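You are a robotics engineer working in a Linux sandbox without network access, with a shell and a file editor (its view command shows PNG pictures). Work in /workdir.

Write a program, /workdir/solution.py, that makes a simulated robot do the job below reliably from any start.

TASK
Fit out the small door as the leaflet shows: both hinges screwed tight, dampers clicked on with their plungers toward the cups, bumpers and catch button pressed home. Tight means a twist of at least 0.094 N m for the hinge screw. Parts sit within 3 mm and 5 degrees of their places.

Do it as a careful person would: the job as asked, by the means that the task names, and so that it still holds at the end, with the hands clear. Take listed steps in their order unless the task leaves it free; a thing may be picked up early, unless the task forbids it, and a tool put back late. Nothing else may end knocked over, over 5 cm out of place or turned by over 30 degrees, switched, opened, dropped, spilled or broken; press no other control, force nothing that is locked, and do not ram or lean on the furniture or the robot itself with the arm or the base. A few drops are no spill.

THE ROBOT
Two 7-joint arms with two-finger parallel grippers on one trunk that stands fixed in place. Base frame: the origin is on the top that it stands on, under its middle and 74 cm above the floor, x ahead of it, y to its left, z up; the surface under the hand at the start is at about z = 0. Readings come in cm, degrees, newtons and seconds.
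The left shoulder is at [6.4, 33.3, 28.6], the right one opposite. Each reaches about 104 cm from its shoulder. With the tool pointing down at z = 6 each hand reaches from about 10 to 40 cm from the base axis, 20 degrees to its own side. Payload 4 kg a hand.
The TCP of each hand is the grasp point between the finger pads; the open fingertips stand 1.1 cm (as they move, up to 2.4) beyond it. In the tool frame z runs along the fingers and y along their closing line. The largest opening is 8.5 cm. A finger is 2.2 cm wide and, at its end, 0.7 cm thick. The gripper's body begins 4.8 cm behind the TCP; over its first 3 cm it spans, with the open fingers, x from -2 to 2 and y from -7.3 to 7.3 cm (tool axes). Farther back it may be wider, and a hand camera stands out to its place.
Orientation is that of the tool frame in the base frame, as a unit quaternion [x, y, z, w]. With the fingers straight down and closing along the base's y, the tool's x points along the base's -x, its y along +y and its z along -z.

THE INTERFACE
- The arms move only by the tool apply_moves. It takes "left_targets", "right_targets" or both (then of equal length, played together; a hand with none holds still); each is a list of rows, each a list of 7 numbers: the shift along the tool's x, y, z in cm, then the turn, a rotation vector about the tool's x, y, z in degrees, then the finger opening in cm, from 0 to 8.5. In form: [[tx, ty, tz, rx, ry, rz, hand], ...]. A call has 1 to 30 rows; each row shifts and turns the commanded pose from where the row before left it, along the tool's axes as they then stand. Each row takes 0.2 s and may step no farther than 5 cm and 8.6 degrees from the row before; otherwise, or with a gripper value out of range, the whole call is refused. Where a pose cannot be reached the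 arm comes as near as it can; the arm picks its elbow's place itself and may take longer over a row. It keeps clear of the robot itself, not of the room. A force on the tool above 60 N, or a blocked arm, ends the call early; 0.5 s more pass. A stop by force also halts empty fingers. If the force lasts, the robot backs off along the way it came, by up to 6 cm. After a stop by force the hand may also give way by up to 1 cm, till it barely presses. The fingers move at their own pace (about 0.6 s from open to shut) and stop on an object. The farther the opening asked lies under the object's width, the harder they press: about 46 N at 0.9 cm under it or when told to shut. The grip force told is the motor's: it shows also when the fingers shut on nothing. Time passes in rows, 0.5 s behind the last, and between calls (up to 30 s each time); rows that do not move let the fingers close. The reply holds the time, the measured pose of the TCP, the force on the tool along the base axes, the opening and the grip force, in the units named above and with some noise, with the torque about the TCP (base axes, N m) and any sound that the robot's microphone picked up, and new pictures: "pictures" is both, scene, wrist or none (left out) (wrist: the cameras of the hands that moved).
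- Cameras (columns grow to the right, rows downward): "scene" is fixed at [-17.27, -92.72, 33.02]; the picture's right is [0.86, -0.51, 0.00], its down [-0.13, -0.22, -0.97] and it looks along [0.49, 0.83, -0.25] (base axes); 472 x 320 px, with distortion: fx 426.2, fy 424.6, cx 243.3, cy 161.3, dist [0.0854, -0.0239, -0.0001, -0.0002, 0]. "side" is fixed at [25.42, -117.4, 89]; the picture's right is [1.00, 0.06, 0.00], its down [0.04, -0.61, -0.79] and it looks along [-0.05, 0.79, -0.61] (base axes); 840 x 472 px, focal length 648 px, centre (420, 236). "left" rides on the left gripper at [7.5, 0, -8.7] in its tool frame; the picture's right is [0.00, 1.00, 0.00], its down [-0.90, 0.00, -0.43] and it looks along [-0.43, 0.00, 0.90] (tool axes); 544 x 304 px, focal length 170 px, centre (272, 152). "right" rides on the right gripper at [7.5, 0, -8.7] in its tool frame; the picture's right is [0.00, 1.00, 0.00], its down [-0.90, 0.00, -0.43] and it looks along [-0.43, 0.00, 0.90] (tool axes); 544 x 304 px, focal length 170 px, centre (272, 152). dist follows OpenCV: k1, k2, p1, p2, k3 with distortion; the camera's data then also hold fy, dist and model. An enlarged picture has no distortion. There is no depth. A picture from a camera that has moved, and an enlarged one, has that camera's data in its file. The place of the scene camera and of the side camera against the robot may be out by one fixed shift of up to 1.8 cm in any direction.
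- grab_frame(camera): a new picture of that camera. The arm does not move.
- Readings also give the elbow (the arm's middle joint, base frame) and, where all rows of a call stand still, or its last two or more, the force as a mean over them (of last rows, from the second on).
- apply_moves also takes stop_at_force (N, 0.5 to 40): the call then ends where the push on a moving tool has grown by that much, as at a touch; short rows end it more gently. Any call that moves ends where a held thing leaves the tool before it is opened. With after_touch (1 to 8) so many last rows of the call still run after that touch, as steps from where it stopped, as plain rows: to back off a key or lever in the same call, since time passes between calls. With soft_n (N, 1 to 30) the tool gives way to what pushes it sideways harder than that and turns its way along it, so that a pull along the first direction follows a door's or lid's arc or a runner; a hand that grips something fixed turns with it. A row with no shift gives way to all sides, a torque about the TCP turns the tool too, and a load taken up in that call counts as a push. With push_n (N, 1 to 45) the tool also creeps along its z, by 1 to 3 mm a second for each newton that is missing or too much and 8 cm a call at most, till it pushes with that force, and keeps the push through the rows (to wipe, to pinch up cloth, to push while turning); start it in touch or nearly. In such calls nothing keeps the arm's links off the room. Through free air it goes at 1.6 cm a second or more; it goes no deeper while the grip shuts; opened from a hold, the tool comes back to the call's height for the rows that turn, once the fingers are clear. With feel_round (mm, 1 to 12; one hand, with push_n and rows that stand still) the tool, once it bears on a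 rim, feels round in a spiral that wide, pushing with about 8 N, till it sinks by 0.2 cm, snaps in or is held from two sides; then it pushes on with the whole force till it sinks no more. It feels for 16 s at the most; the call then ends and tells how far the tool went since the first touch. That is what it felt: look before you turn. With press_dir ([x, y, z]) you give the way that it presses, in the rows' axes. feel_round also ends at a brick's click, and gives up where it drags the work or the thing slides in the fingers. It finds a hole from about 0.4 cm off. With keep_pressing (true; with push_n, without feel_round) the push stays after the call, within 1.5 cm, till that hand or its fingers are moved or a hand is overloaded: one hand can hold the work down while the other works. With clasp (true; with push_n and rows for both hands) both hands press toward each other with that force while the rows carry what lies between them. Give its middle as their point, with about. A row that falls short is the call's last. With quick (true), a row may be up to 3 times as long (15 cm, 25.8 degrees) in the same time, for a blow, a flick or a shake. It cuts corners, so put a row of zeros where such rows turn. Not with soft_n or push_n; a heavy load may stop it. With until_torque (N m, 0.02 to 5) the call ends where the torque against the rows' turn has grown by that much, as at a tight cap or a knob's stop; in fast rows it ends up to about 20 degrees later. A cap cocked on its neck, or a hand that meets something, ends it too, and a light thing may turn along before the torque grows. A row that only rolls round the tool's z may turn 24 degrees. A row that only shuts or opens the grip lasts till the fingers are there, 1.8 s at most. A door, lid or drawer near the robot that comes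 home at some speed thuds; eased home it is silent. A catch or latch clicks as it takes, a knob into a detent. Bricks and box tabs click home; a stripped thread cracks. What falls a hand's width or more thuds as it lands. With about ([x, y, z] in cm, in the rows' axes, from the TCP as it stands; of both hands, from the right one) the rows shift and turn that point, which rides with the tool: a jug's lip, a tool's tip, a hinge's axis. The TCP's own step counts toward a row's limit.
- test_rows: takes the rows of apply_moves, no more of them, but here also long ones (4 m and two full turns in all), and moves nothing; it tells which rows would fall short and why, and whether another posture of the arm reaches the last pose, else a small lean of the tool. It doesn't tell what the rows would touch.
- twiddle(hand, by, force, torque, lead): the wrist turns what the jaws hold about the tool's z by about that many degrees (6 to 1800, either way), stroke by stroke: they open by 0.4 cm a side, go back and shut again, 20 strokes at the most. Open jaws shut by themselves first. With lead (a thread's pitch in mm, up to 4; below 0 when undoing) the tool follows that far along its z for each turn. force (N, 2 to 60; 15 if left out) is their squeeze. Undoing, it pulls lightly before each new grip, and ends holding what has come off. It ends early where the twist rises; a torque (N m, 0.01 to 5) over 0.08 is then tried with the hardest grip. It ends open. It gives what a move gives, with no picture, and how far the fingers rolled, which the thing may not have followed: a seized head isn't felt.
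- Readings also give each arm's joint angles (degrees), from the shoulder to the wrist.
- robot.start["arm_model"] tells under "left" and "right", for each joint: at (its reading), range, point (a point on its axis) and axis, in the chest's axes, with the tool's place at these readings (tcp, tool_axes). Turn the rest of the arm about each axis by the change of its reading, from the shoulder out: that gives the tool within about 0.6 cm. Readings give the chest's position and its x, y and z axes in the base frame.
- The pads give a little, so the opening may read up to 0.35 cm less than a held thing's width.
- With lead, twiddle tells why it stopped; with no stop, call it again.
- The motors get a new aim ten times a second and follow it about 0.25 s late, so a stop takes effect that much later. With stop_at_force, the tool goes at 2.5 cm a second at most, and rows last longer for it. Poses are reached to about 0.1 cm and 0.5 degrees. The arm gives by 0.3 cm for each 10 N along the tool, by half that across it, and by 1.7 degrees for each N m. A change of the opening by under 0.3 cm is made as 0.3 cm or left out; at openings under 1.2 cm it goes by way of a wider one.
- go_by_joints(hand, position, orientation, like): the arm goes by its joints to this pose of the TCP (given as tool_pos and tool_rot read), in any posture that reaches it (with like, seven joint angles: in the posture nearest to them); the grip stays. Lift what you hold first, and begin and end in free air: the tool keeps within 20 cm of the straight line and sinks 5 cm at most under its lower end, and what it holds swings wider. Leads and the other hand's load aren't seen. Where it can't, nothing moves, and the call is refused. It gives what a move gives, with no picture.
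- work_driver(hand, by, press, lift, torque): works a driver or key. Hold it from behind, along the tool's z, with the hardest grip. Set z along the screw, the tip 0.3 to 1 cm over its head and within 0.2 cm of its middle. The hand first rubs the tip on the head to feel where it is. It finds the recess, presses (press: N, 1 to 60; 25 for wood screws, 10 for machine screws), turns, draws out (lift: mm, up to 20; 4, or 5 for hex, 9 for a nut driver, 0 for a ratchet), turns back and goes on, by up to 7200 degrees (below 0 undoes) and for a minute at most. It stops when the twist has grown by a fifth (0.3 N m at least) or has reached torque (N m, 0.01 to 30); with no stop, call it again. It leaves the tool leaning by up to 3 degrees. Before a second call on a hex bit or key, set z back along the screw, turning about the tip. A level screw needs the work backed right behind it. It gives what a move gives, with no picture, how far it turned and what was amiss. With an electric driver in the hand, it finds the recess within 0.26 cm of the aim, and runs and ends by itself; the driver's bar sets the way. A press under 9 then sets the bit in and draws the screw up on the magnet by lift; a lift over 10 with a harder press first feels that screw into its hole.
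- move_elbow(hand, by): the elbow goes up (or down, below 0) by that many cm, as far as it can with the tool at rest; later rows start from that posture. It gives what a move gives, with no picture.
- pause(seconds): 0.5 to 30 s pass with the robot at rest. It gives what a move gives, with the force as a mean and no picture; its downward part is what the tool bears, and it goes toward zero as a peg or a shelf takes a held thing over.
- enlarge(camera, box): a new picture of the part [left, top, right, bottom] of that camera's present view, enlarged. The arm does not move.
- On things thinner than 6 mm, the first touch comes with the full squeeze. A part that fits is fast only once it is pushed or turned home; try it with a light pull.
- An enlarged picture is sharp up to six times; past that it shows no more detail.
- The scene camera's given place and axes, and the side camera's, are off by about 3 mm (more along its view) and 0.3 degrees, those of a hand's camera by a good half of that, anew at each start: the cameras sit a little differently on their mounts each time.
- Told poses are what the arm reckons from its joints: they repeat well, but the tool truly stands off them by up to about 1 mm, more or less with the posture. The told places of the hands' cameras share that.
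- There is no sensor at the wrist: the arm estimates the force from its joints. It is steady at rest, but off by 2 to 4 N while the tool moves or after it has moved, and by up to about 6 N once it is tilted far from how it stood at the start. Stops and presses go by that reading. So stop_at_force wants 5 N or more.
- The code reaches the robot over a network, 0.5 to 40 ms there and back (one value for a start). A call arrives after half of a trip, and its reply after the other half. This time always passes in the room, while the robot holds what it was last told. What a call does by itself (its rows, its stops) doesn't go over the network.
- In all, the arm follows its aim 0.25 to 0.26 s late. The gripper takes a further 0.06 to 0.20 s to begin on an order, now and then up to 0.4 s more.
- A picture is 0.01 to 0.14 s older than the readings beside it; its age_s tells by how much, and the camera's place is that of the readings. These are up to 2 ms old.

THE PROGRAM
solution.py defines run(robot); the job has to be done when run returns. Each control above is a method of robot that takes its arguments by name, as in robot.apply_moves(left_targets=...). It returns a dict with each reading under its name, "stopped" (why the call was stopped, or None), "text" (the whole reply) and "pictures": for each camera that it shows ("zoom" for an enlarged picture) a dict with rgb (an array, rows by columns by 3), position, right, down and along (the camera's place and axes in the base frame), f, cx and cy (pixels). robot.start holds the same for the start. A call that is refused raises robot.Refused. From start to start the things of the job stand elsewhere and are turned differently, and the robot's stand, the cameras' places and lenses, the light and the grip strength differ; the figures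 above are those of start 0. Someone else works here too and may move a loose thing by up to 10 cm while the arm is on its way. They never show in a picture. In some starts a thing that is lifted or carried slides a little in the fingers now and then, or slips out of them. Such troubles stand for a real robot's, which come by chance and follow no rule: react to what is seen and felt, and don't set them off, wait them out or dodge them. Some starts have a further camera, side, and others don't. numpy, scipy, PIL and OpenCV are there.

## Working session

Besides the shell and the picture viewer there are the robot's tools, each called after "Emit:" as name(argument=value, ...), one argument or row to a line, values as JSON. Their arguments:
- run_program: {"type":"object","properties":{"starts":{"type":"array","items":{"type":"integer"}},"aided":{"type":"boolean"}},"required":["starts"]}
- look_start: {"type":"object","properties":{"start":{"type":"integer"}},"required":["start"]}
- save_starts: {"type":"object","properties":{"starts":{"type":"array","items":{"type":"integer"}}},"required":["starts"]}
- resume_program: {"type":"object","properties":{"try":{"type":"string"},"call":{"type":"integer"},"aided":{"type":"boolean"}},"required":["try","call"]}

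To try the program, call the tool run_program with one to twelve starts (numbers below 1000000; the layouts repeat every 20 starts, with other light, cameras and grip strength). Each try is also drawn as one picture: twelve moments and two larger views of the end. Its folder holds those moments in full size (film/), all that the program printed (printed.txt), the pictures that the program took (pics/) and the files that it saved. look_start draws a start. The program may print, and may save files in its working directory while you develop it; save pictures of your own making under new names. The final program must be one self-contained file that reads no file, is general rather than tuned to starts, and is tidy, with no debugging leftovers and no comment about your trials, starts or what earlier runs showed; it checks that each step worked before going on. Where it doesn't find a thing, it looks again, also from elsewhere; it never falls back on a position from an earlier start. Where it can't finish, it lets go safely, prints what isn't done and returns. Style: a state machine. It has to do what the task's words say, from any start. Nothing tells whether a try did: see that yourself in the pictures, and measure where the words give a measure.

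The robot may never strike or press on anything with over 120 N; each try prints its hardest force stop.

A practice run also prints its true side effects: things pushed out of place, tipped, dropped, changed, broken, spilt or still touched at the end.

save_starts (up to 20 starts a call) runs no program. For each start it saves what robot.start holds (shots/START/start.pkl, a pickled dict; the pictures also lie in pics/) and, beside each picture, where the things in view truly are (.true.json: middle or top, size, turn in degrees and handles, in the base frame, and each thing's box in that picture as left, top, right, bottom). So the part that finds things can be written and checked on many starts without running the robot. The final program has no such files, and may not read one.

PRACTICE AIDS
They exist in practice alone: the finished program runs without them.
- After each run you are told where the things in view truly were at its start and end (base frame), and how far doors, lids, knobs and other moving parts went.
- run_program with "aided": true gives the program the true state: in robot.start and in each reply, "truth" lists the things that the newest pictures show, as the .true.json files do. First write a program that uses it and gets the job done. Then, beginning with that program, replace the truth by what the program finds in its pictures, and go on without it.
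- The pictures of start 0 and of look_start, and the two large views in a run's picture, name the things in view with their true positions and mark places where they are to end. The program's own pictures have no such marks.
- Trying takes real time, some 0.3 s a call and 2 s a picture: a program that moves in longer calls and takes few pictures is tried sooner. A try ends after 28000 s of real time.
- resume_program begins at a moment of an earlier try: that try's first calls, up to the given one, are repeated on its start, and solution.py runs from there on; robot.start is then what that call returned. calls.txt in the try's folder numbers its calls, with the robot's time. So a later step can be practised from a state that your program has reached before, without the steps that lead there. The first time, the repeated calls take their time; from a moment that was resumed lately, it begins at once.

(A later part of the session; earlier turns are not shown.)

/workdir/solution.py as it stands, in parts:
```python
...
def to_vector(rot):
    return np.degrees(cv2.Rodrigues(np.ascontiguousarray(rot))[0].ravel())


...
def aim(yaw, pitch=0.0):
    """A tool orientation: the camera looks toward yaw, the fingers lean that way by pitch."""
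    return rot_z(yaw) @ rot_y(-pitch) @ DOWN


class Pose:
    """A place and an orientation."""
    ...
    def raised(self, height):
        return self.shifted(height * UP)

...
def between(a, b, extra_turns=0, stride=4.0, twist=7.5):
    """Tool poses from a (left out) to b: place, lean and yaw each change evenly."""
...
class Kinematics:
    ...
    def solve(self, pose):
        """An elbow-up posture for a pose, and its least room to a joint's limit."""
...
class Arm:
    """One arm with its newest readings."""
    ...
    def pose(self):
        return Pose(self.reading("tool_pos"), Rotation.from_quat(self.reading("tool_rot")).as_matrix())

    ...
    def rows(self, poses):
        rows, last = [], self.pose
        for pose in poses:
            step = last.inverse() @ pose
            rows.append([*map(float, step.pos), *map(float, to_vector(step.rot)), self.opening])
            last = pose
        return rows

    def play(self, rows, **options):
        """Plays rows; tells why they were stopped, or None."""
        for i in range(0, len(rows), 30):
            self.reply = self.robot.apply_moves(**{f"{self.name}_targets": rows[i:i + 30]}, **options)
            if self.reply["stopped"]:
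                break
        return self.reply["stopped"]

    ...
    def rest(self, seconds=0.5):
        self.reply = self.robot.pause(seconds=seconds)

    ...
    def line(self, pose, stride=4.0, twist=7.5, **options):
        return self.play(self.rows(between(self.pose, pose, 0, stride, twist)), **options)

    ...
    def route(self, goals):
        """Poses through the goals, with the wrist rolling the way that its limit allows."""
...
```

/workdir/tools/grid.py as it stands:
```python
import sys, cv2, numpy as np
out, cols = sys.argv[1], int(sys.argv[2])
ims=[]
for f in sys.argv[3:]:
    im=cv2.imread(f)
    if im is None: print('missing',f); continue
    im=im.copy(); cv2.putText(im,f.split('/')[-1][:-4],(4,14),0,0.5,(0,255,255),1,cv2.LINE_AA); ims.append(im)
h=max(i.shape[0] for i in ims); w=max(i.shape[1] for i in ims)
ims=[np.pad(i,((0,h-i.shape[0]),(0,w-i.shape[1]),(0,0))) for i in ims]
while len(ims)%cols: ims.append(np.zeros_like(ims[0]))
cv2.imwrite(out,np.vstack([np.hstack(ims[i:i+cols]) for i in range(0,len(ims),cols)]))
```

Emit:
run_program(
  starts=[17],
  aided=true,
)

```text
start 17: the program ran to its end; ended at 260 s after 125 calls; force stops 0; side effects: none; picture: runs/007_start17/film.png
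truly, at the start (base frame, cm): small door middle [31.3, -9.5, 1.0], turned -93.0 degrees; soft-close hinge middle [36.6, 25.3, 2.4], turned -101.0 degrees; soft-close hinge middle [35.0, 17.0, 2.4], turned -101.0 degrees; clip-on damper middle [26.7, 27.1, 3.7], turned -101.0 degrees; clip-on damper middle [25.2, 18.9, 3.7], turned -101.0 degrees; hinge screw middle [16.7, -34.5, 0.3], turned -96.0 degrees; hinge screw middle [23.3, -37.3, 2.3], turned -91.0 degrees; hinge screw middle [23.2, -41.3, 2.3], turned -91.0 degrees; hinge screw middle [23.7, -51.5, 0.3], turned -149.0 degrees; push-in bumper middle [27.2, -29.9, 0.6], turned 97.0 degrees; push-in bumper middle [28.5, -39.3, 2.3], turned -91.0 degrees; catch button middle [28.5, -44.3, 2.3], turned -91.0 degrees; electric cross screwdriver middle [42.7, -35.7, 15.9], turned -86.0 degrees; cross screwdriver middle [43.4, -44.2, 10.1], turned -86.0 degrees; way bar (green end pushed in: it drives in; red: o middle [42.2, -35.7, 10.8], slid to 0.5 (shut -0.5, open 0.5); electric cross screwdriver shaft middle [42.8, -35.6, 5.5], turned to 0.0 degrees (shut 0.0, open 360.0)
truly, at the end (base frame, cm): small door middle [31.0, -9.7, 1.0], turned -96.0 degrees; soft-close hinge middle [20.2, -0.3, 2.0], turned -91.0 degrees; soft-close hinge middle [18.5, -17.1, 1.7], turned -93.0 degrees; clip-on damper middle [26.7, 27.1, 3.7], turned -101.0 degrees; clip-on damper middle [25.2, 18.9, 3.7], turned -101.0 degrees; hinge screw middle [16.7, -34.5, 0.3], turned -96.0 degrees; hinge screw middle [23.3, -37.3, 2.3], turned -91.0 degrees; hinge screw middle [23.2, -41.3, 2.3], turned -91.0 degrees; hinge screw middle [23.7, -51.5, 0.3], turned -149.0 degrees; push-in bumper middle [27.2, -29.9, 0.6], turned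 97.0 degrees; push-in bumper middle [28.5, -39.3, 2.3], turned -91.0 degrees; catch button middle [28.5, -44.3, 2.3], turned -91.0 degrees; screw board middle [25.7, -39.3, 1.1], turned -91.0 degrees; electric cross screwdriver middle [42.7, -35.7, 15.9], turned -86.0 degrees; way bar (green end pushed in: it drives in; red: o middle [42.2, -35.7, 10.8], slid to 0.5 (shut -0.5, open 0.5); electric cross screwdriver shaft middle [42.8, -35.6, 5.5], turned to 0.0 degrees (shut 0.0, open 360.0)
truly, parts that move: way bar (green end pushed in: it drives in; red: o slides from -5 (shut) to 5 (open) mm: 5 at the start, 5 to 5 on the way, 5 at the end; electric cross screwdriver shaft turns from 0 (shut) to 360 (open) degrees: 0 at the start, 0 to 0 on the way, 0 at the end
 4.42] F [-6.2  5.3 10.4] gap 1.59 ['the left tool went since the first touch: [0.05, 0.28, -0.37]']
   truth [([20.3, 0.0, 2.0], -91.0, 4), ([35.0, 17.0, 2.4], -101.0, 3)]
1.59
gripped t=66.4 [34.72 17.07  4.98] F [-0.9 -0.7  1.1] gap 1.59 
lifted t=68.7 [34.5  17.06  9.09] F [ 0.1 -0.6 -2. ] gap 1.59 
down t=77.5 [ 19.19 -17.34   5.99] F [ 0.6 -0.8 -0.4] gap 1.59 ["stopped in row 9 (left hand): the force on the tool changed by as much as was asked; the commanded pose now lies on the row's line, as far along as the tool got"]
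   target [ 19.12 -17.26   4.83]
felt t=94.6 [ 19.08 -17.31   5.78] F [-1.2 -1.4  4.6] gap 1.59 ['the left tool went since the first touch: [-0.14, 0.04, -0.18]']
   truth [([20.2, -0.3, 2.0], -91.0, 4), ([18.5, -17.1, 1.7], -93.0, 23)]
  ! right None 6.58 0.0 [  4.3  -2.1  18.4 145.    1.   37.  103.2]
  ! right None 7.84 2.3 [ 90.9 -25.2  88.6 146.1  36.8  43.1  58.2]
0.0
lifted t=122.1 [ 23.57 -37.43  12.83] F [ 0.5 -2.   0. ] gap 0.0 ['right hand out of reach, approached as far as the arm can: row 1 (row 1: joint 4 at its end (1 is at the shoulder); short by 0.6 cm and 2.0 degrees)']
  ! right None 23.22 4.0 [ 91.  -25.2  88.6 146.1  36.8  43.1  58.2]
down t=175.4 [ 23.57 -37.43  12.83] F [ 0.1 -1.8 -0.1] gap 0.0 
   tip at flange level [ 22.9  -15.2    5.72]
   truth [([16.7, -34.5, 0.3], -96.0, 80), ([23.3, -37.3, 2.3], -91.0, 0), ([23.2, -41.3, 2.3], -91.0, 0), ([23.7, -51.5, 0.3], -149.0, 80)]
  ! right None 3.29 0.4 [-84.2  21.5 -72.3 144.9  38.4  34.8  69.9]
  ! right None 6.17 0.4 [-85.4  24.6 -76.1 145.   42.7  37.   64.1]
0.0
lifted t=194.2 [ 23.4  -41.38  10.73] F [-1.  -1.3  0.7] gap 0.0 ['right hand out of reach, approached as far as the arm can: row 2 (row 2: joint 4 at its end (1 is at the shoulder); short by 0.6 cm and 0.0 degrees)']
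  ! right None 18.43 146.3 [-84.7  23.  -88.2 145.   36.8  40.6  20.1]
down t=239.5 [ 22.55 -20.6    6.78] F [-1.5 -2.  -1.1] gap 0.0 
   tip at flange level [ 22.64 -20.     5.72]
felt t=252.1 [ 22.66 -20.51   6.2 ] F [-0.9 -1.1 -0.2] gap 0.0 ['right hand out of reach, approached as far as the arm can: row 3 (row 3: joint 4, 7 at its end (1 is at the shoulder); short by 0.0 cm and 0.0 degrees)']
twiddled t=254.1 [ 22.66 -20.51   6.2 ] F [-0.8 -1.2 -0.1] gap 0.0 ['fingers rolled: 0.0', 'strokes: 0', 'stopped: the jaws are shut, and hold nothing']
   truth [([16.7, -34.5, 0.3], -96.0, 80), ([23.3, -37.3, 2.3], -91.0, 0), ([23.2, -41.3, 2.3], -91.0, 0), ([23.7, -51.5, 0.3], -149.0, 80)]
```

```bash
cd /workdir; cd $(ls -d runs/* | tail -1); pwd; python3 ../../tools/grid.py ../../view/a.png 3 h0_hover.png h0_over.png h0_in.png h0_free.png h1_free.png s0_held.png s0_over.png s0_in.png s0_free.png s1_over.png s1_in.png s1_free.png
```

```text
/workdir/runs/007_start17
```

View /workdir/view/a.png

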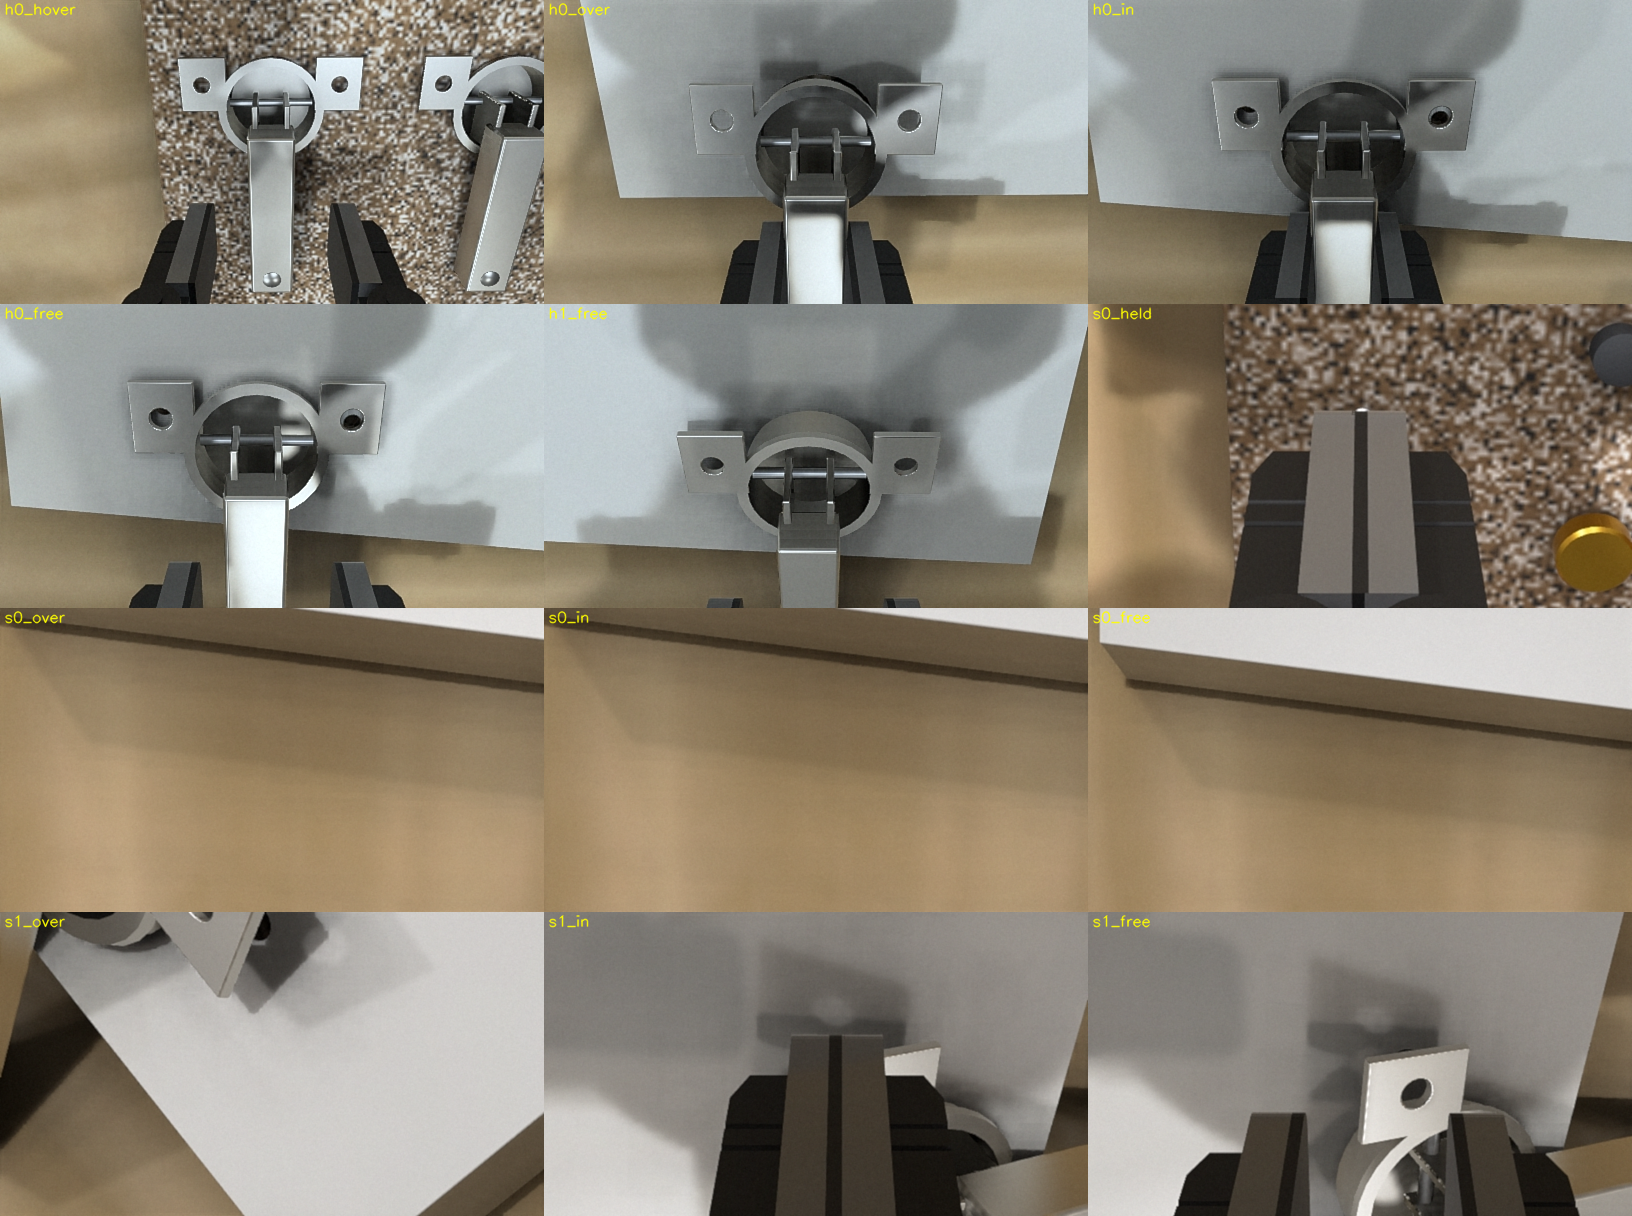

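```bash
cd /workdir/runs/007_start17; head -12 printed.txt | cut -c1-330; awk '{printf "%s:%s:%s ", $1,$2,substr($4,1,2)}' calls.txt | cut -c1-900
```

```text
1.59
gripped t=21.4 [36.28 25.35  5.01] F [-0.2  0.  -0.3] gap 1.59 
lifted t=23.6 [36.07 25.39  8.96] F [-1.3 -0.8 -2.2] gap 1.59 
down t=31.9 [20.05 -0.36  5.79] F [-0.1 -0.2 -1. ] gap 1.59 ["stopped in row 9 (left hand): the force on the tool changed by as much as was asked; the commanded pose now lies on the row's line, as far along as the tool got"]
   target [20.12 -0.29  4.83]
felt t=49.7 [20.12 -0.03  4.42] F [-6.2  5.3 10.4] gap 1.59 ['the left tool went since the first touch: [0.05, 0.28, -0.37]']
   truth [([20.3, 0.0, 2.0], -91.0, 4), ([35.0, 17.0, 2.4], -101.0, 3)]
1.59
gripped t=66.4 [34.72 17.07  4.98] F [-0.9 -0.7  1.1] gap 1.59 
lifted t=68.7 [34.5  17.06  9.09] F [ 0.1 -0.6 -2. ] gap 1.59 
down t=77.5 [ 19.19 -17.34   5.99] F [ 0.6 -0.8 -0.4] gap 1.59 ["stopped in row 9 (left hand): the force on the tool changed by as much as was asked; the commanded pose now lies on the row's line, as far along as the tool got"]
   target [ 19.12 -17.26   4.83]
1:6.0:ap 2:6.7:ap 3:7.4:ap 4:8.1:ap 5:13.8:ap 6:14.6:ap 7:15.3:ap 8:16.0:ap 9:17.0:pa 10:17.0:en 11:17.8:ap 12:18.5:ap 13:19.2:ap 14:19.9:ap 15:21.4:ap 16:23.6:ap 17:26.5:ap 18:27.2:ap 19:27.9:ap 20:28.6:ap 21:29.6:pa 22:29.7:en 23:31.9:ap 24:49.7:ap 25:49.7:en 26:51.6:ap 27:52.4:ap 28:53.4:pa 29:53.4:en 30:53.4:gr 31:54.3:ap 32:55.1:ap 33:55.8:ap 34:56.5:ap 35:58.8:ap 36:59.5:ap 37:60.2:ap 38:61.0:ap 39:62.0:pa 40:62.0:en 41:62.7:ap 42:63.5:ap 43:64.2:ap 44:64.9:ap 45:66.4:ap 46:68.7:ap 47:72.0:ap 48:72.7:ap 49:73.4:ap 50:74.2:ap 51:75.2:pa 52:75.2:en 53:77.5:ap 54:94.6:ap 55:94.6:en 56:96.4:ap 57:97.1:ap 58:98.1:pa 59:98.1:en 60:98.2:gr 61:99.2:ap 62:99.9:ap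 63:100.7:ap 64:101.4:ap 65:104.9:ap 66:105.6:ap 67:106.3:ap 68:107.0:ap 69:111.6:ap 70:112.6:pa 71:112.6:en 72:119.6:ap 73:121.4:ap 74:122.1:ap 75:122.1:en 76:122.8:ap 77:123.8:pa 78:123.9:en 79:130.4:ap 80:136.9:ap 81:143.4:ap 82:
```

```bash
cd /workdir; cat > tools/e6.py <<'E'

def run(robot):
    L, R = Arm(robot, 'left'), Arm(robot, 'right')
    def err(P):
        q = L.pose; return f"t={L.reply['t']} {((q.pos-P.pos)*10).round(1)}mm {to_vector(q.rot@P.rot.T).round(2)} F{L.force}"
    P = Pose([30,5,12], aim(90))
    L.play(L.rows(L.route([L.pose.raised(3), P]))); print('moved', err(P))
    L.rest(1); print('rest', err(P))
    for i in range(3): L.line(P); print('corr', err(P))
    L.rest(1); print('rest', err(P))
    for ax in (0,1):
      for i in range(8):
        r=[0.]*6+[8.5]; r[ax]=0.03 if i<4 else -0.03
        L.play([r]); print('step', ax, r[ax], err(P))
    L.line(P.raised(3)); print('up', err(P.raised(3)))
    L.line(P); print('down', err(P))
    L.line(P.raised(-1), stride=0.2); print('down', err(P.raised(-1)))
    Q = Pose([35,-5,20], aim(250))
    L.play(L.rows(between(L.pose, Q, 0, 12, 22)), quick=True); print('quick', err(Q), L.reply['stopped'])
    L.rest(.5); print('rest', err(Q))
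    q,_ = L.kin.solve(P)
    L.reply = robot.go_by_joints(hand='left', position=P.pos.tolist(), orientation=Rotation.from_matrix(P.rot).as_quat().tolist(), like=q.tolist()); print('joints', err(P), q, L.joints)
    L.play([[0,0,0,0,0,-23,8.5]]*6); print('roll 138', L.reply['t'])
E
cat src/[a-d]_*.py tools/dbg.py tools/e6.py > solution.py
```

```text
(no output)
```

Emit:
run_program(
  starts=[2,3,4],
)

```text
start 2: the program ran to its end; ended at 36 s after 29 calls; force stops 0; side effects: none; picture: runs/008_start2/film.png
truly, at the start (base frame, cm): small door middle [28.5, -0.7, 1.0], turned -96.0 degrees; soft-close hinge middle [42.2, 35.5, 2.4], turned -88.0 degrees; soft-close hinge middle [42.5, 27.1, 2.4], turned -88.0 degrees; clip-on damper middle [32.2, 35.3, 3.7], turned -88.0 degrees; clip-on damper middle [32.4, 26.9, 3.7], turned -88.0 degrees; hinge screw middle [17.7, -26.7, 0.3], turned 71.0 degrees; hinge screw middle [22.8, -42.9, 0.3], turned -99.0 degrees; hinge screw middle [19.2, -30.0, 0.3], turned 28.0 degrees; hinge screw middle [24.1, -38.5, 0.3], turned -159.0 degrees; push-in bumper middle [32.6, -29.0, 0.6], turned -84.0 degrees; push-in bumper middle [28.8, -27.5, 2.3], turned -90.0 degrees; catch button middle [28.8, -32.5, 2.3], turned -90.0 degrees; electric cross screwdriver middle [42.6, -26.0, 15.9], turned -85.0 degrees; cross screwdriver middle [43.4, -34.5, 10.1], turned -85.0 degrees; way bar (green end pushed in: it drives in; red: o middle [42.1, -26.0, 10.8], slid to 0.5 (shut -0.5, open 0.5); electric cross screwdriver shaft middle [42.6, -25.9, 5.5], turned to 0.0 degrees (shut 0.0, open 360.0)
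truly, at the end (base frame, cm): small door middle [28.5, -0.7, 1.0], turned -96.0 degrees; soft-close hinge middle [42.2, 35.5, 2.4], turned -88.0 degrees; soft-close hinge middle [42.5, 27.1, 2.4], turned -88.0 degrees; clip-on damper middle [32.2, 35.3, 3.7], turned -88.0 degrees; clip-on damper middle [32.4, 26.9, 3.7], turned -88.0 degrees; hinge screw middle [17.7, -26.7, 0.3], turned 71.0 degrees; hinge screw middle [22.8, -42.9, 0.3], turned -99.0 degrees; hinge screw middle [19.2, -30.0, 0.3], turned 28.0 degrees; hinge screw middle [24.1, -38.5, 0.3], turned -159.0 degrees; push-in bumper middle [32.6, -29.0, 0.6], turned -84.0 degrees; push-in bumper middle [28.8, -27.5, 2.3], turned -90.0 degrees; catch button middle [28.8, -32.5, 2.3], turned -90.0 degrees; electric cross screwdriver middle [42.6, -26.0, 15.9], turned -85.0 degrees; cross screwdriver middle [43.4, -34.5, 10.1], turned -85.0 degrees; way bar (green end pushed in: it drives in; red: o middle [42.1, -26.0, 10.8], slid to 0.5 (shut -0.5, open 0.5); electric cross screwdriver shaft middle [42.6, -25.9, 5.5], turned to 0.0 degrees (shut 0.0, open 360.0)
truly, parts that move: way bar (green end pushed in: it drives in; red: o slides from -5 (shut) to 5 (open) mm: 5 at the start, 5 to 5 on the way, 5 at the end; electric cross screwdriver shaft turns from 0 (shut) to 360 (open) degrees: 0 at the start, 0 to 0 on the way, 0 at the end
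moved t=3.2 [-0.4 -0.4 -0.1]mm [0.08 0.08 0.16] F[ 0.1  0.8 -1.3]
rest t=4.7 [-0.2 -0.6  0.3]mm [ 0.    0.16 -0.16] F[ 0.3  0.7 -1.6]
corr t=5.4 [0.4 0.8 0.1]mm [ 0.    0.16 -0.16] F[ 1.8  0.9 -1.6]
corr t=6.1 [-0.3 -0.5  0.3]mm [ 0.08 -0.41  0.32] F[ 1.6  0.2 -0.8]
corr t=6.8 [-0.8  0.4 -0.9]mm [ 0.    0.16 -0.16] F[ 1.6 -0.2 -0.7]
rest t=8.3 [-0.7  0.4 -0.8]mm [ 0.    0.16 -0.16] F[ 1.6 -0.3 -0.7]
step 0 0.03 t=9.1 [-0.6 -0.3 -0.7]mm [ 0.08  0.24 -0.16] F[ 1.7  0.1 -1.6]
step 0 0.03 t=9.8 [-0.5 -0.2 -0.4]mm [ 0.    0.16 -0.16] F[ 1.8  0.  -1.6]
step 0 0.03 t=10.5 [-0.3 -1.  -0.5]mm [ 0.    0.16 -0.16] F[ 1.7 -0.6 -1.4]
step 0 0.03 t=11.2 [-0.2 -1.  -0.6]mm [ 0.    0.16 -0.16] F[ 1.6 -0.6 -1.5]
step 0 -0.03 t=11.9 [-0.2 -1.  -0.5]mm [ 0.    0.16 -0.16] F[ 1.6 -0.6 -1.4]
step 0 -0.03 t=12.7 [-0.2 -1.  -0.6]mm [ 0.    0.16 -0.16] F[ 1.7 -0.5 -1.5]
step 0 -0.03 t=13.4 [-0.4 -0.1 -0.8]mm [ 0.    0.16 -0.16] F[ 2.4 -0.5 -1.8]
step 0 -0.03 t=14.1 [-0.5 -0.1 -0.8]mm [ 0.    0.16 -0.16] F[ 2.4 -0.5 -1.9]
step 1 0.03 t=14.8 [-0.5 -0.1 -0.8]mm [ 0.    0.16 -0.16] F[ 2.4 -0.5 -1.9]
step 1 0.03 t=15.5 [-0.5 -0.1 -0.8]mm [ 0.    0.16 -0.16] F[ 2.4 -0.5 -1.8]
step 1 0.03 t=16.2 [-0.5 -0.1 -0.8]mm [ 0.    0.16 -0.16] F[ 2.4 -0.5 -1.9]
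step 1 0.03 t=16.9 [-1.5 -0.4 -0.8]mm [ 0.    0.16 -0.16] F[ 2.3 -0.3 -1.7]
step 1 -0.03 t=17.7 [-1.4 -0.4 -0.7]mm [ 0.    0.16 -0.16] F[ 2.3 -0.3 -1.7]
step 1 -0.03 t=18.4 [-0.4  0.1 -0.7]mm [ 0.    0.16 -0.16] F[ 1.7 -0.4 -1.9]
step 1 -0.03 t=19.1 [-0.5  0.1 -0.8]mm [ 0.    0.16 -0.16] F[ 1.7 -0.5 -2. ]
step 1 -0.03 t=19.8 [-0.5  0.1 -0.7]mm [ 0.    0.16 -0.16] F[ 1.7 -0.4 -1.9]
up t=20.5 [ 0.4 -0.2  0.1]mm [-0.16  0.    0.4 ] F[-0.9 -0.1 -2.1]
down t=21.2 [0.3 0.3 0.1]mm [ 0.    0.16 -0.16] F[ 1.2  0.6 -1.4]
down t=23.0 [ 0.1 -0.1 -0.7]mm [-0.16  0.   -0.16] F[-0.2  0.3 -1.2]
quick t=25.8 [-0.4 -0.6  0.3]mm [ 0.26 -0.38  0.37] F[-0.2  0.4 -2.4] None
rest t=26.8 [-0.7 -0.3 -0.1]mm [ 0.2  -0.28  0.21] F[-0.2  0.3 -2.1]
joints t=33.4 [-0.1  0.2 -0.2]mm [ 0.08 -0.08 -0.08] F[-0.2 -0.1 -0.9] [ 44.51  23.85  -6.14 116.57   3.87  39.77  36.9 ] [ 44.6  23.9  -6.2 116.6   4.2  39.8  36.6]
roll 138 35.6

start 3: the program ran to its end; ended at 37 s after 29 calls; force stops 0; side effects: none; picture: runs/008_start3/film.png
truly, at the start (base frame, cm): small door middle [27.3, -0.6, 1.0], turned -92.0 degrees; soft-close hinge middle [36.4, 31.8, 2.4], turned -106.0 degrees; soft-close hinge middle [34.2, 23.7, 2.4], turned -106.0 degrees; clip-on damper middle [26.8, 34.5, 3.7], turned -106.0 degrees; clip-on damper middle [24.5, 26.4, 3.7], turned -106.0 degrees; hinge screw middle [15.6, -22.5, 0.3], turned -125.0 degrees; hinge screw middle [17.7, -26.0, 0.3], turned -85.0 degrees; hinge screw middle [17.3, -34.0, 0.3], turned 83.0 degrees; hinge screw middle [20.5, -37.1, 0.3], turned 65.0 degrees; push-in bumper middle [32.9, -23.5, 0.6], turned -103.0 degrees; push-in bumper middle [28.8, -27.5, 2.3], turned -90.0 degrees; catch button middle [28.8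, -32.5, 2.3], turned -90.0 degrees; electric cross screwdriver middle [42.9, -26.6, 15.9], turned -80.0 degrees; way bar (green end pushed in: it drives in; red: o middle [42.4, -26.6, 10.8], slid to 0.5 (shut -0.5, open 0.5); cross screwdriver middle [44.4, -35.0, 10.1], turned -80.0 degrees; electric cross screwdriver shaft middle [42.9, -26.5, 5.5], turned to 0.0 degrees (shut 0.0, open 360.0)
truly, at the end (base frame, cm): small door middle [27.3, -0.6, 1.0], turned -92.0 degrees; soft-close hinge middle [36.4, 31.8, 2.4], turned -106.0 degrees; soft-close hinge middle [34.2, 23.7, 2.4], turned -106.0 degrees; clip-on damper middle [26.8, 34.5, 3.7], turned -106.0 degrees; clip-on damper middle [24.5, 26.4, 3.7], turned -106.0 degrees; hinge screw middle [15.6, -22.5, 0.3], turned -125.0 degrees; hinge screw middle [17.7, -26.0, 0.3], turned -85.0 degrees; hinge screw middle [17.3, -34.0, 0.3], turned 83.0 degrees; hinge screw middle [20.5, -37.1, 0.3], turned 65.0 degrees; push-in bumper middle [32.9, -23.5, 0.6], turned -103.0 degrees; push-in bumper middle [28.8, -27.5, 2.3], turned -90.0 degrees; catch button middle [28.8, -32.5, 2.3], turned -90.0 degrees; electric cross screwdriver middle [42.9, -26.6, 15.9], turned -80.0 degrees; way bar (green end pushed in: it drives in; red: o middle [42.4, -26.6, 10.8], slid to 0.5 (shut -0.5, open 0.5); cross screwdriver middle [44.4, -35.0, 10.1], turned -80.0 degrees; hinge board middle [31.8, 28.7, 1.7], turned -106.0 degrees
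truly, parts that move: way bar (green end pushed in: it drives in; red: o slides from -5 (shut) to 5 (open) mm: 5 at the start, 5 to 5 on the way, 5 at the end; electric cross screwdriver shaft turns from 0 (shut) to 360 (open) degrees: 0 at the start, 0 to 0 on the way, 0 at the end
moved t=3.2 [-0.6  0.6 -0.8]mm [ 0.32  0.16 -0.16] F[2.5 0.1 0.4]
rest t=4.7 [-0.2  0.9  0. ]mm [ 0.24  0.24 -0.32] F[1.7 0.5 0.2]
corr t=5.4 [ 0.4 -0.8  0. ]mm [-0.41 -0.24  0.32] F[1.7 1.3 0.1]
corr t=6.2 [-0.2 -0.7  0.1]mm [0.24 0.08 0.32] F[ 2.4 -0.6 -0.6]
corr t=6.9 [0.  0.3 0. ]mm [ 0.16  0.16 -0.16] F[ 1.5 -1.   0. ]
rest t=8.4 [0.  0.3 0.1]mm [ 0.24  0.08 -0.32] F[ 1.4 -1.  -0.1]
step 0 0.03 t=9.2 [0.  0.3 0.1]mm [ 0.24  0.08 -0.32] F[ 1.6 -1.1  0.1]
step 0 0.03 t=9.9 [0.  0.3 0.1]mm [ 0.24  0.08 -0.32] F[ 1.5 -0.9  0.1]
step 0 0.03 t=10.6 [-0.1 -0.9  0.1]mm [ 0.24  0.08 -0.32] F[ 0.6 -0.4 -0.3]
step 0 0.03 t=11.4 [-0.2 -0.8  0. ]mm [ 0.16  0.16 -0.32] F[ 0.6 -0.5  0. ]
step 0 -0.03 t=12.1 [-0.2 -0.8  0. ]mm [ 0.24  0.08 -0.24] F[ 0.4 -0.6 -0.2]
step 0 -0.03 t=12.8 [ 0.1  0.3 -0.3]mm [ 0.16  0.16 -0.16] F[ 0.  -0.9  0.4]
step 0 -0.03 t=13.6 [ 0.1  0.2 -0.1]mm [ 0.24  0.08 -0.32] F[ 0.2 -0.8  0.3]
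step 0 -0.03 t=14.3 [ 0.1  0.2 -0.2]mm [ 0.24  0.08 -0.24] F[ 0.  -0.9  0. ]
step 1 0.03 t=15.1 [ 0.1  0.2 -0.2]mm [ 0.24  0.08 -0.24] F[-0.1 -1.   0. ]
step 1 0.03 t=15.8 [-1.3  0.4 -0.2]mm [ 0.16  0.16 -0.32] F[ 0.6 -0.1  0.1]
step 1 0.03 t=16.5 [-0.6  0.5 -0.3]mm [ 0.16  0.16 -0.16] F[ 0.4 -0.2 -0.4]
step 1 0.03 t=17.2 [-1.5  0.7 -0.1]mm [ 0.24  0.08 -0.32] F[ 0.5  0.2 -0.3]
step 1 -0.03 t=18.0 [-1.4  0.7  0. ]mm [ 0.24  0.08 -0.32] F[ 0.5  0.3 -0.2]
step 1 -0.03 t=18.7 [-0.6  0.6 -0.2]mm [ 0.24  0.08 -0.24] F[ 0.2  0.6 -0.5]
step 1 -0.03 t=19.5 [-0.7  0.6 -0.3]mm [ 0.24  0.08 -0.32] F[ 0.3  0.4 -0.4]
step 1 -0.03 t=20.2 [-0.6  0.6 -0.2]mm [ 0.24  0.08 -0.24] F[ 0.4  0.4 -0.2]
up t=20.9 [0.6 0.  0.1]mm [-0.49 -0.32 -0.16] F[ 2.4  1.2 -1.2]
down t=21.7 [-0.7  0.1 -0.6]mm [0.24 0.24 0.32] F[ 0.6 -0.2 -0.5]
down t=23.2 [ 0.2  0.3 -0.1]mm [ 0.24  0.08 -0.32] F[ 1.6  0.8 -1. ]
quick t=26.4 [0.2 0.  1.6]mm [-0.38 -0.26  0.37] F[2.  0.8 0. ] None
rest t=27.4 [0.1 0.2 1.6]mm [-0.44 -0.17  0.3 ] F[1.9 0.7 0.2]
joints t=34.6 [ 0.1 -0.4 -0.3]mm [ 0.16 -0.    0.08] F[ 2.6  1.2 -0.5] [ 44.52  23.85  -6.14 116.61   3.88  39.73  36.87] [ 44.1  24.   -6.8 116.4   4.4  40.   36.1]
roll 138 36.8

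start 4: the program ran to its end; ended at 35 s after 29 calls; force stops 0; side effects: none; picture: runs/008_start4/film.png
truly, at the start (base frame, cm): small door middle [25.7, 5.6, 1.0], turned -174.0 degrees; soft-close hinge middle [30.5, 36.8, 2.4], turned -86.0 degrees; soft-close hinge middle [31.1, 28.4, 2.4], turned -86.0 degrees; clip-on damper middle [20.5, 36.1, 3.7], turned -86.0 degrees; clip-on damper middle [21.1, 27.7, 3.7], turned -86.0 degrees; hinge screw middle [12.3, -18.8, 0.3], turned 90.0 degrees; hinge screw middle [20.3, -36.5, 0.3], turned -55.0 degrees; hinge screw middle [13.9, -34.0, 0.3], turned 52.0 degrees; hinge screw middle [18.6, -33.4, 0.3], turned -67.0 degrees; push-in bumper middle [27.8, -21.0, 0.6], turned 10.0 degrees; push-in bumper middle [14.0, -15.1, 0.6], turned 2.0 degrees; catch button middle [29.6, -29.8, 0.8], turned 11.0 degrees; electric cross screwdriver middle [34.8, -19.8, 15.9], turned -93.0 degrees; cross screwdriver middle [34.5, -28.3, 10.1], turned -93.0 degrees; way bar (green end pushed in: it drives in; red: o middle [34.4, -19.7, 10.8], slid to 0.5 (shut -0.5, open 0.5); door leaflet middle [56.0, 5.6, 13.3], turned -86.0 degrees
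truly, at the end (base frame, cm): small door middle [25.7, 5.6, 1.0], turned -174.0 degrees; soft-close hinge middle [30.5, 36.8, 2.4], turned -86.0 degrees; soft-close hinge middle [31.1, 28.4, 2.4], turned -86.0 degrees; clip-on damper middle [20.5, 36.1, 3.7], turned -86.0 degrees; clip-on damper middle [21.1, 27.7, 3.7], turned -86.0 degrees; hinge screw middle [12.3, -18.8, 0.3], turned 90.0 degrees; hinge screw middle [20.3, -36.5, 0.3], turned -55.0 degrees; hinge screw middle [13.9, -34.0, 0.3], turned 52.0 degrees; hinge screw middle [18.6, -33.4, 0.3], turned -67.0 degrees; push-in bumper middle [27.8, -21.0, 0.6], turned 10.0 degrees; push-in bumper middle [14.0, -15.1, 0.6], turned 2.0 degrees; catch button middle [29.6, -29.8, 0.8], turned 11.0 degrees; electric cross screwdriver middle [34.8, -19.8, 15.9], turned -93.0 degrees; cross screwdriver middle [34.5, -28.3, 10.1], turned -93.0 degrees; way bar (green end pushed in: it drives in; red: o middle [34.4, -19.7, 10.8], slid to 0.5 (shut -0.5, open 0.5); door leaflet middle [56.0, 5.6, 13.3], turned -86.0 degrees
truly, parts that move: way bar (green end pushed in: it drives in; red: o slides from -5 (shut) to 5 (open) mm: 5 at the start, 5 to 5 on the way, 5 at the end; electric cross screwdriver shaft turns from 0 (shut) to 360 (open) degrees: 0 at the start, 0 to 0 on the way, 0 at the end
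moved t=3.2 [-0.6 -0.5 -0.5]mm [ 0.24 -0.24  0.32] F[ 1.   0.9 -0.1]
rest t=4.7 [-0.3 -0.4 -0.2]mm [ 0.16 -0.16  0.08] F[ 0.9  1.  -0.3]
corr t=5.4 [-0.1  0.8 -0.1]mm [-0.32  0.32  0.16] F[0.7 1.8 0. ]
corr t=6.1 [ 0.1  0.1 -0.3]mm [ 0.16 -0.16 -0.4 ] F[-0.1  2.2 -0.1]
corr t=6.8 [ 0.1 -0.4 -0.3]mm [ 0.16 -0.16  0.08] F[-0.2  1.9  0.1]
rest t=8.3 [ 0.1 -0.4 -0.2]mm [ 0.16 -0.16  0.08] F[-0.2  1.9  0. ]
step 0 0.03 t=9.0 [ 0.1 -0.4 -0.2]mm [ 0.16 -0.16  0.08] F[-0.2  1.8  0. ]
step 0 0.03 t=9.7 [ 0.1 -1.1  0.1]mm [ 0.08 -0.24  0.08] F[-0.3  1.7  0.2]
step 0 0.03 t=10.4 [-0.1 -1.3 -0.2]mm [ 0.16 -0.16  0.08] F[-0.5  2.   0.4]
step 0 0.03 t=11.2 [-0.1 -1.3 -0.1]mm [ 0.16 -0.16  0.08] F[-0.4  2.1  0.4]
step 0 -0.03 t=11.9 [-0.1 -1.3 -0.1]mm [ 0.16 -0.16  0.08] F[-0.5  2.1  0.4]
step 0 -0.03 t=12.6 [-0.1 -1.3 -0.1]mm [ 0.16 -0.16  0.08] F[-0.5  2.1  0.4]
step 0 -0.03 t=13.3 [ 0.  -0.3 -0.5]mm [ 0.16 -0.16  0.08] F[-0.3  2.1  0.2]
step 0 -0.03 t=14.0 [ 0.1 -0.4 -0.2]mm [ 0.16 -0.16  0.08] F[-0.3  1.9  0.3]
step 1 0.03 t=14.7 [ 0.1 -0.4 -0.3]mm [ 0.16 -0.16  0.08] F[-0.2  1.9  0.4]
step 1 0.03 t=15.4 [ 0.1 -0.4 -0.3]mm [ 0.16 -0.16  0.08] F[-0.3  1.9  0.4]
step 1 0.03 t=16.1 [-1.2 -0.4 -0.3]mm [ 0.16 -0.16  0.08] F[-0.1  1.8  0.5]
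step 1 0.03 t=16.8 [-1.1 -0.4 -0.2]mm [ 0.16 -0.16  0.08] F[-0.1  1.8  0.4]
step 1 -0.03 t=17.5 [-1.1 -0.3 -0.3]mm [ 0.16 -0.16  0.08] F[-0.1  1.8  0.5]
step 1 -0.03 t=18.2 [-1.1 -0.4 -0.3]mm [ 0.16 -0.16  0.08] F[-0.1  1.9  0.5]
step 1 -0.03 t=18.9 [ 0.2 -0.5 -0.3]mm [ 0.16 -0.16  0.08] F[0.3 2.  0.6]
step 1 -0.03 t=19.7 [ 0.1 -0.6 -0.4]mm [ 0.16 -0.16  0.08] F[0.3 2.  0.7]
up t=20.4 [-0.3  0.2  0.7]mm [-0.32  0.32  0.08] F[ 0.9  0.1 -1.5]
down t=21.1 [ 0.7  0.  -0.3]mm [ 0.24 -0.08  0.16] F[ 0.   0.  -0.1]
down t=22.6 [0.3 0.3 0.5]mm [-0.24 -0.08 -0.32] F[0.5 1.  0.2]
quick t=25.4 [-0.9 -0.5 -0.3]mm [ 0.13 -0.19  0.05] F[-0.8  1.9 -1.1] None
rest t=26.4 [-0.5  0.  -0.4]mm [ 0.07 -0.09 -0.11] F[-1.   1.9 -1. ]
joints t=33.0 [0.3 0.  0.3]mm [ 0.08 -0.24  0.16] F[-1.1  0.4  0. ] [ 44.53  23.84  -6.14 116.62   3.88  39.72  36.86] [ 44.8  23.8  -6.1 116.6   4.2  39.7  36.3]
roll 138 35.3
```

```bash
cd /workdir; ls -ld --time-style=full-iso runs/*/printed.txt | tail -3; cat runs/008*/printed.txt | head -12
```

```text
-rw-r--r-- 1 agent agent 2151 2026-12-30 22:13:11.628703672 +0000 runs/008_start2/printed.txt
-rw-r--r-- 1 agent agent 2118 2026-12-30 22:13:11.736647859 +0000 runs/008_start3/printed.txt
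-rw-r--r-- 1 agent agent 2142 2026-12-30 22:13:10.188964772 +0000 runs/008_start4/printed.txt
moved t=3.2 [-0.4 -0.4 -0.1]mm [0.08 0.08 0.16] F[ 0.1  0.8 -1.3]
rest t=4.7 [-0.2 -0.6  0.3]mm [ 0.    0.16 -0.16] F[ 0.3  0.7 -1.6]
corr t=5.4 [0.4 0.8 0.1]mm [ 0.    0.16 -0.16] F[ 1.8  0.9 -1.6]
corr t=6.1 [-0.3 -0.5  0.3]mm [ 0.08 -0.41  0.32] F[ 1.6  0.2 -0.8]
corr t=6.8 [-0.8  0.4 -0.9]mm [ 0.    0.16 -0.16] F[ 1.6 -0.2 -0.7]
rest t=8.3 [-0.7  0.4 -0.8]mm [ 0.    0.16 -0.16] F[ 1.6 -0.3 -0.7]
step 0 0.03 t=9.1 [-0.6 -0.3 -0.7]mm [ 0.08  0.24 -0.16] F[ 1.7  0.1 -1.6]
step 0 0.03 t=9.8 [-0.5 -0.2 -0.4]mm [ 0.    0.16 -0.16] F[ 1.8  0.  -1.6]
step 0 0.03 t=10.5 [-0.3 -1.  -0.5]mm [ 0.    0.16 -0.16] F[ 1.7 -0.6 -1.4]
step 0 0.03 t=11.2 [-0.2 -1.  -0.6]mm [ 0.    0.16 -0.16] F[ 1.6 -0.6 -1.5]
step 0 -0.03 t=11.9 [-0.2 -1.  -0.5]mm [ 0.    0.16 -0.16] F[ 1.6 -0.6 -1.4]
step 0 -0.03 t=12.7 [-0.2 -1.  -0.6]mm [ 0.    0.16 -0.16] F[ 1.7 -0.5 -1.5]
```

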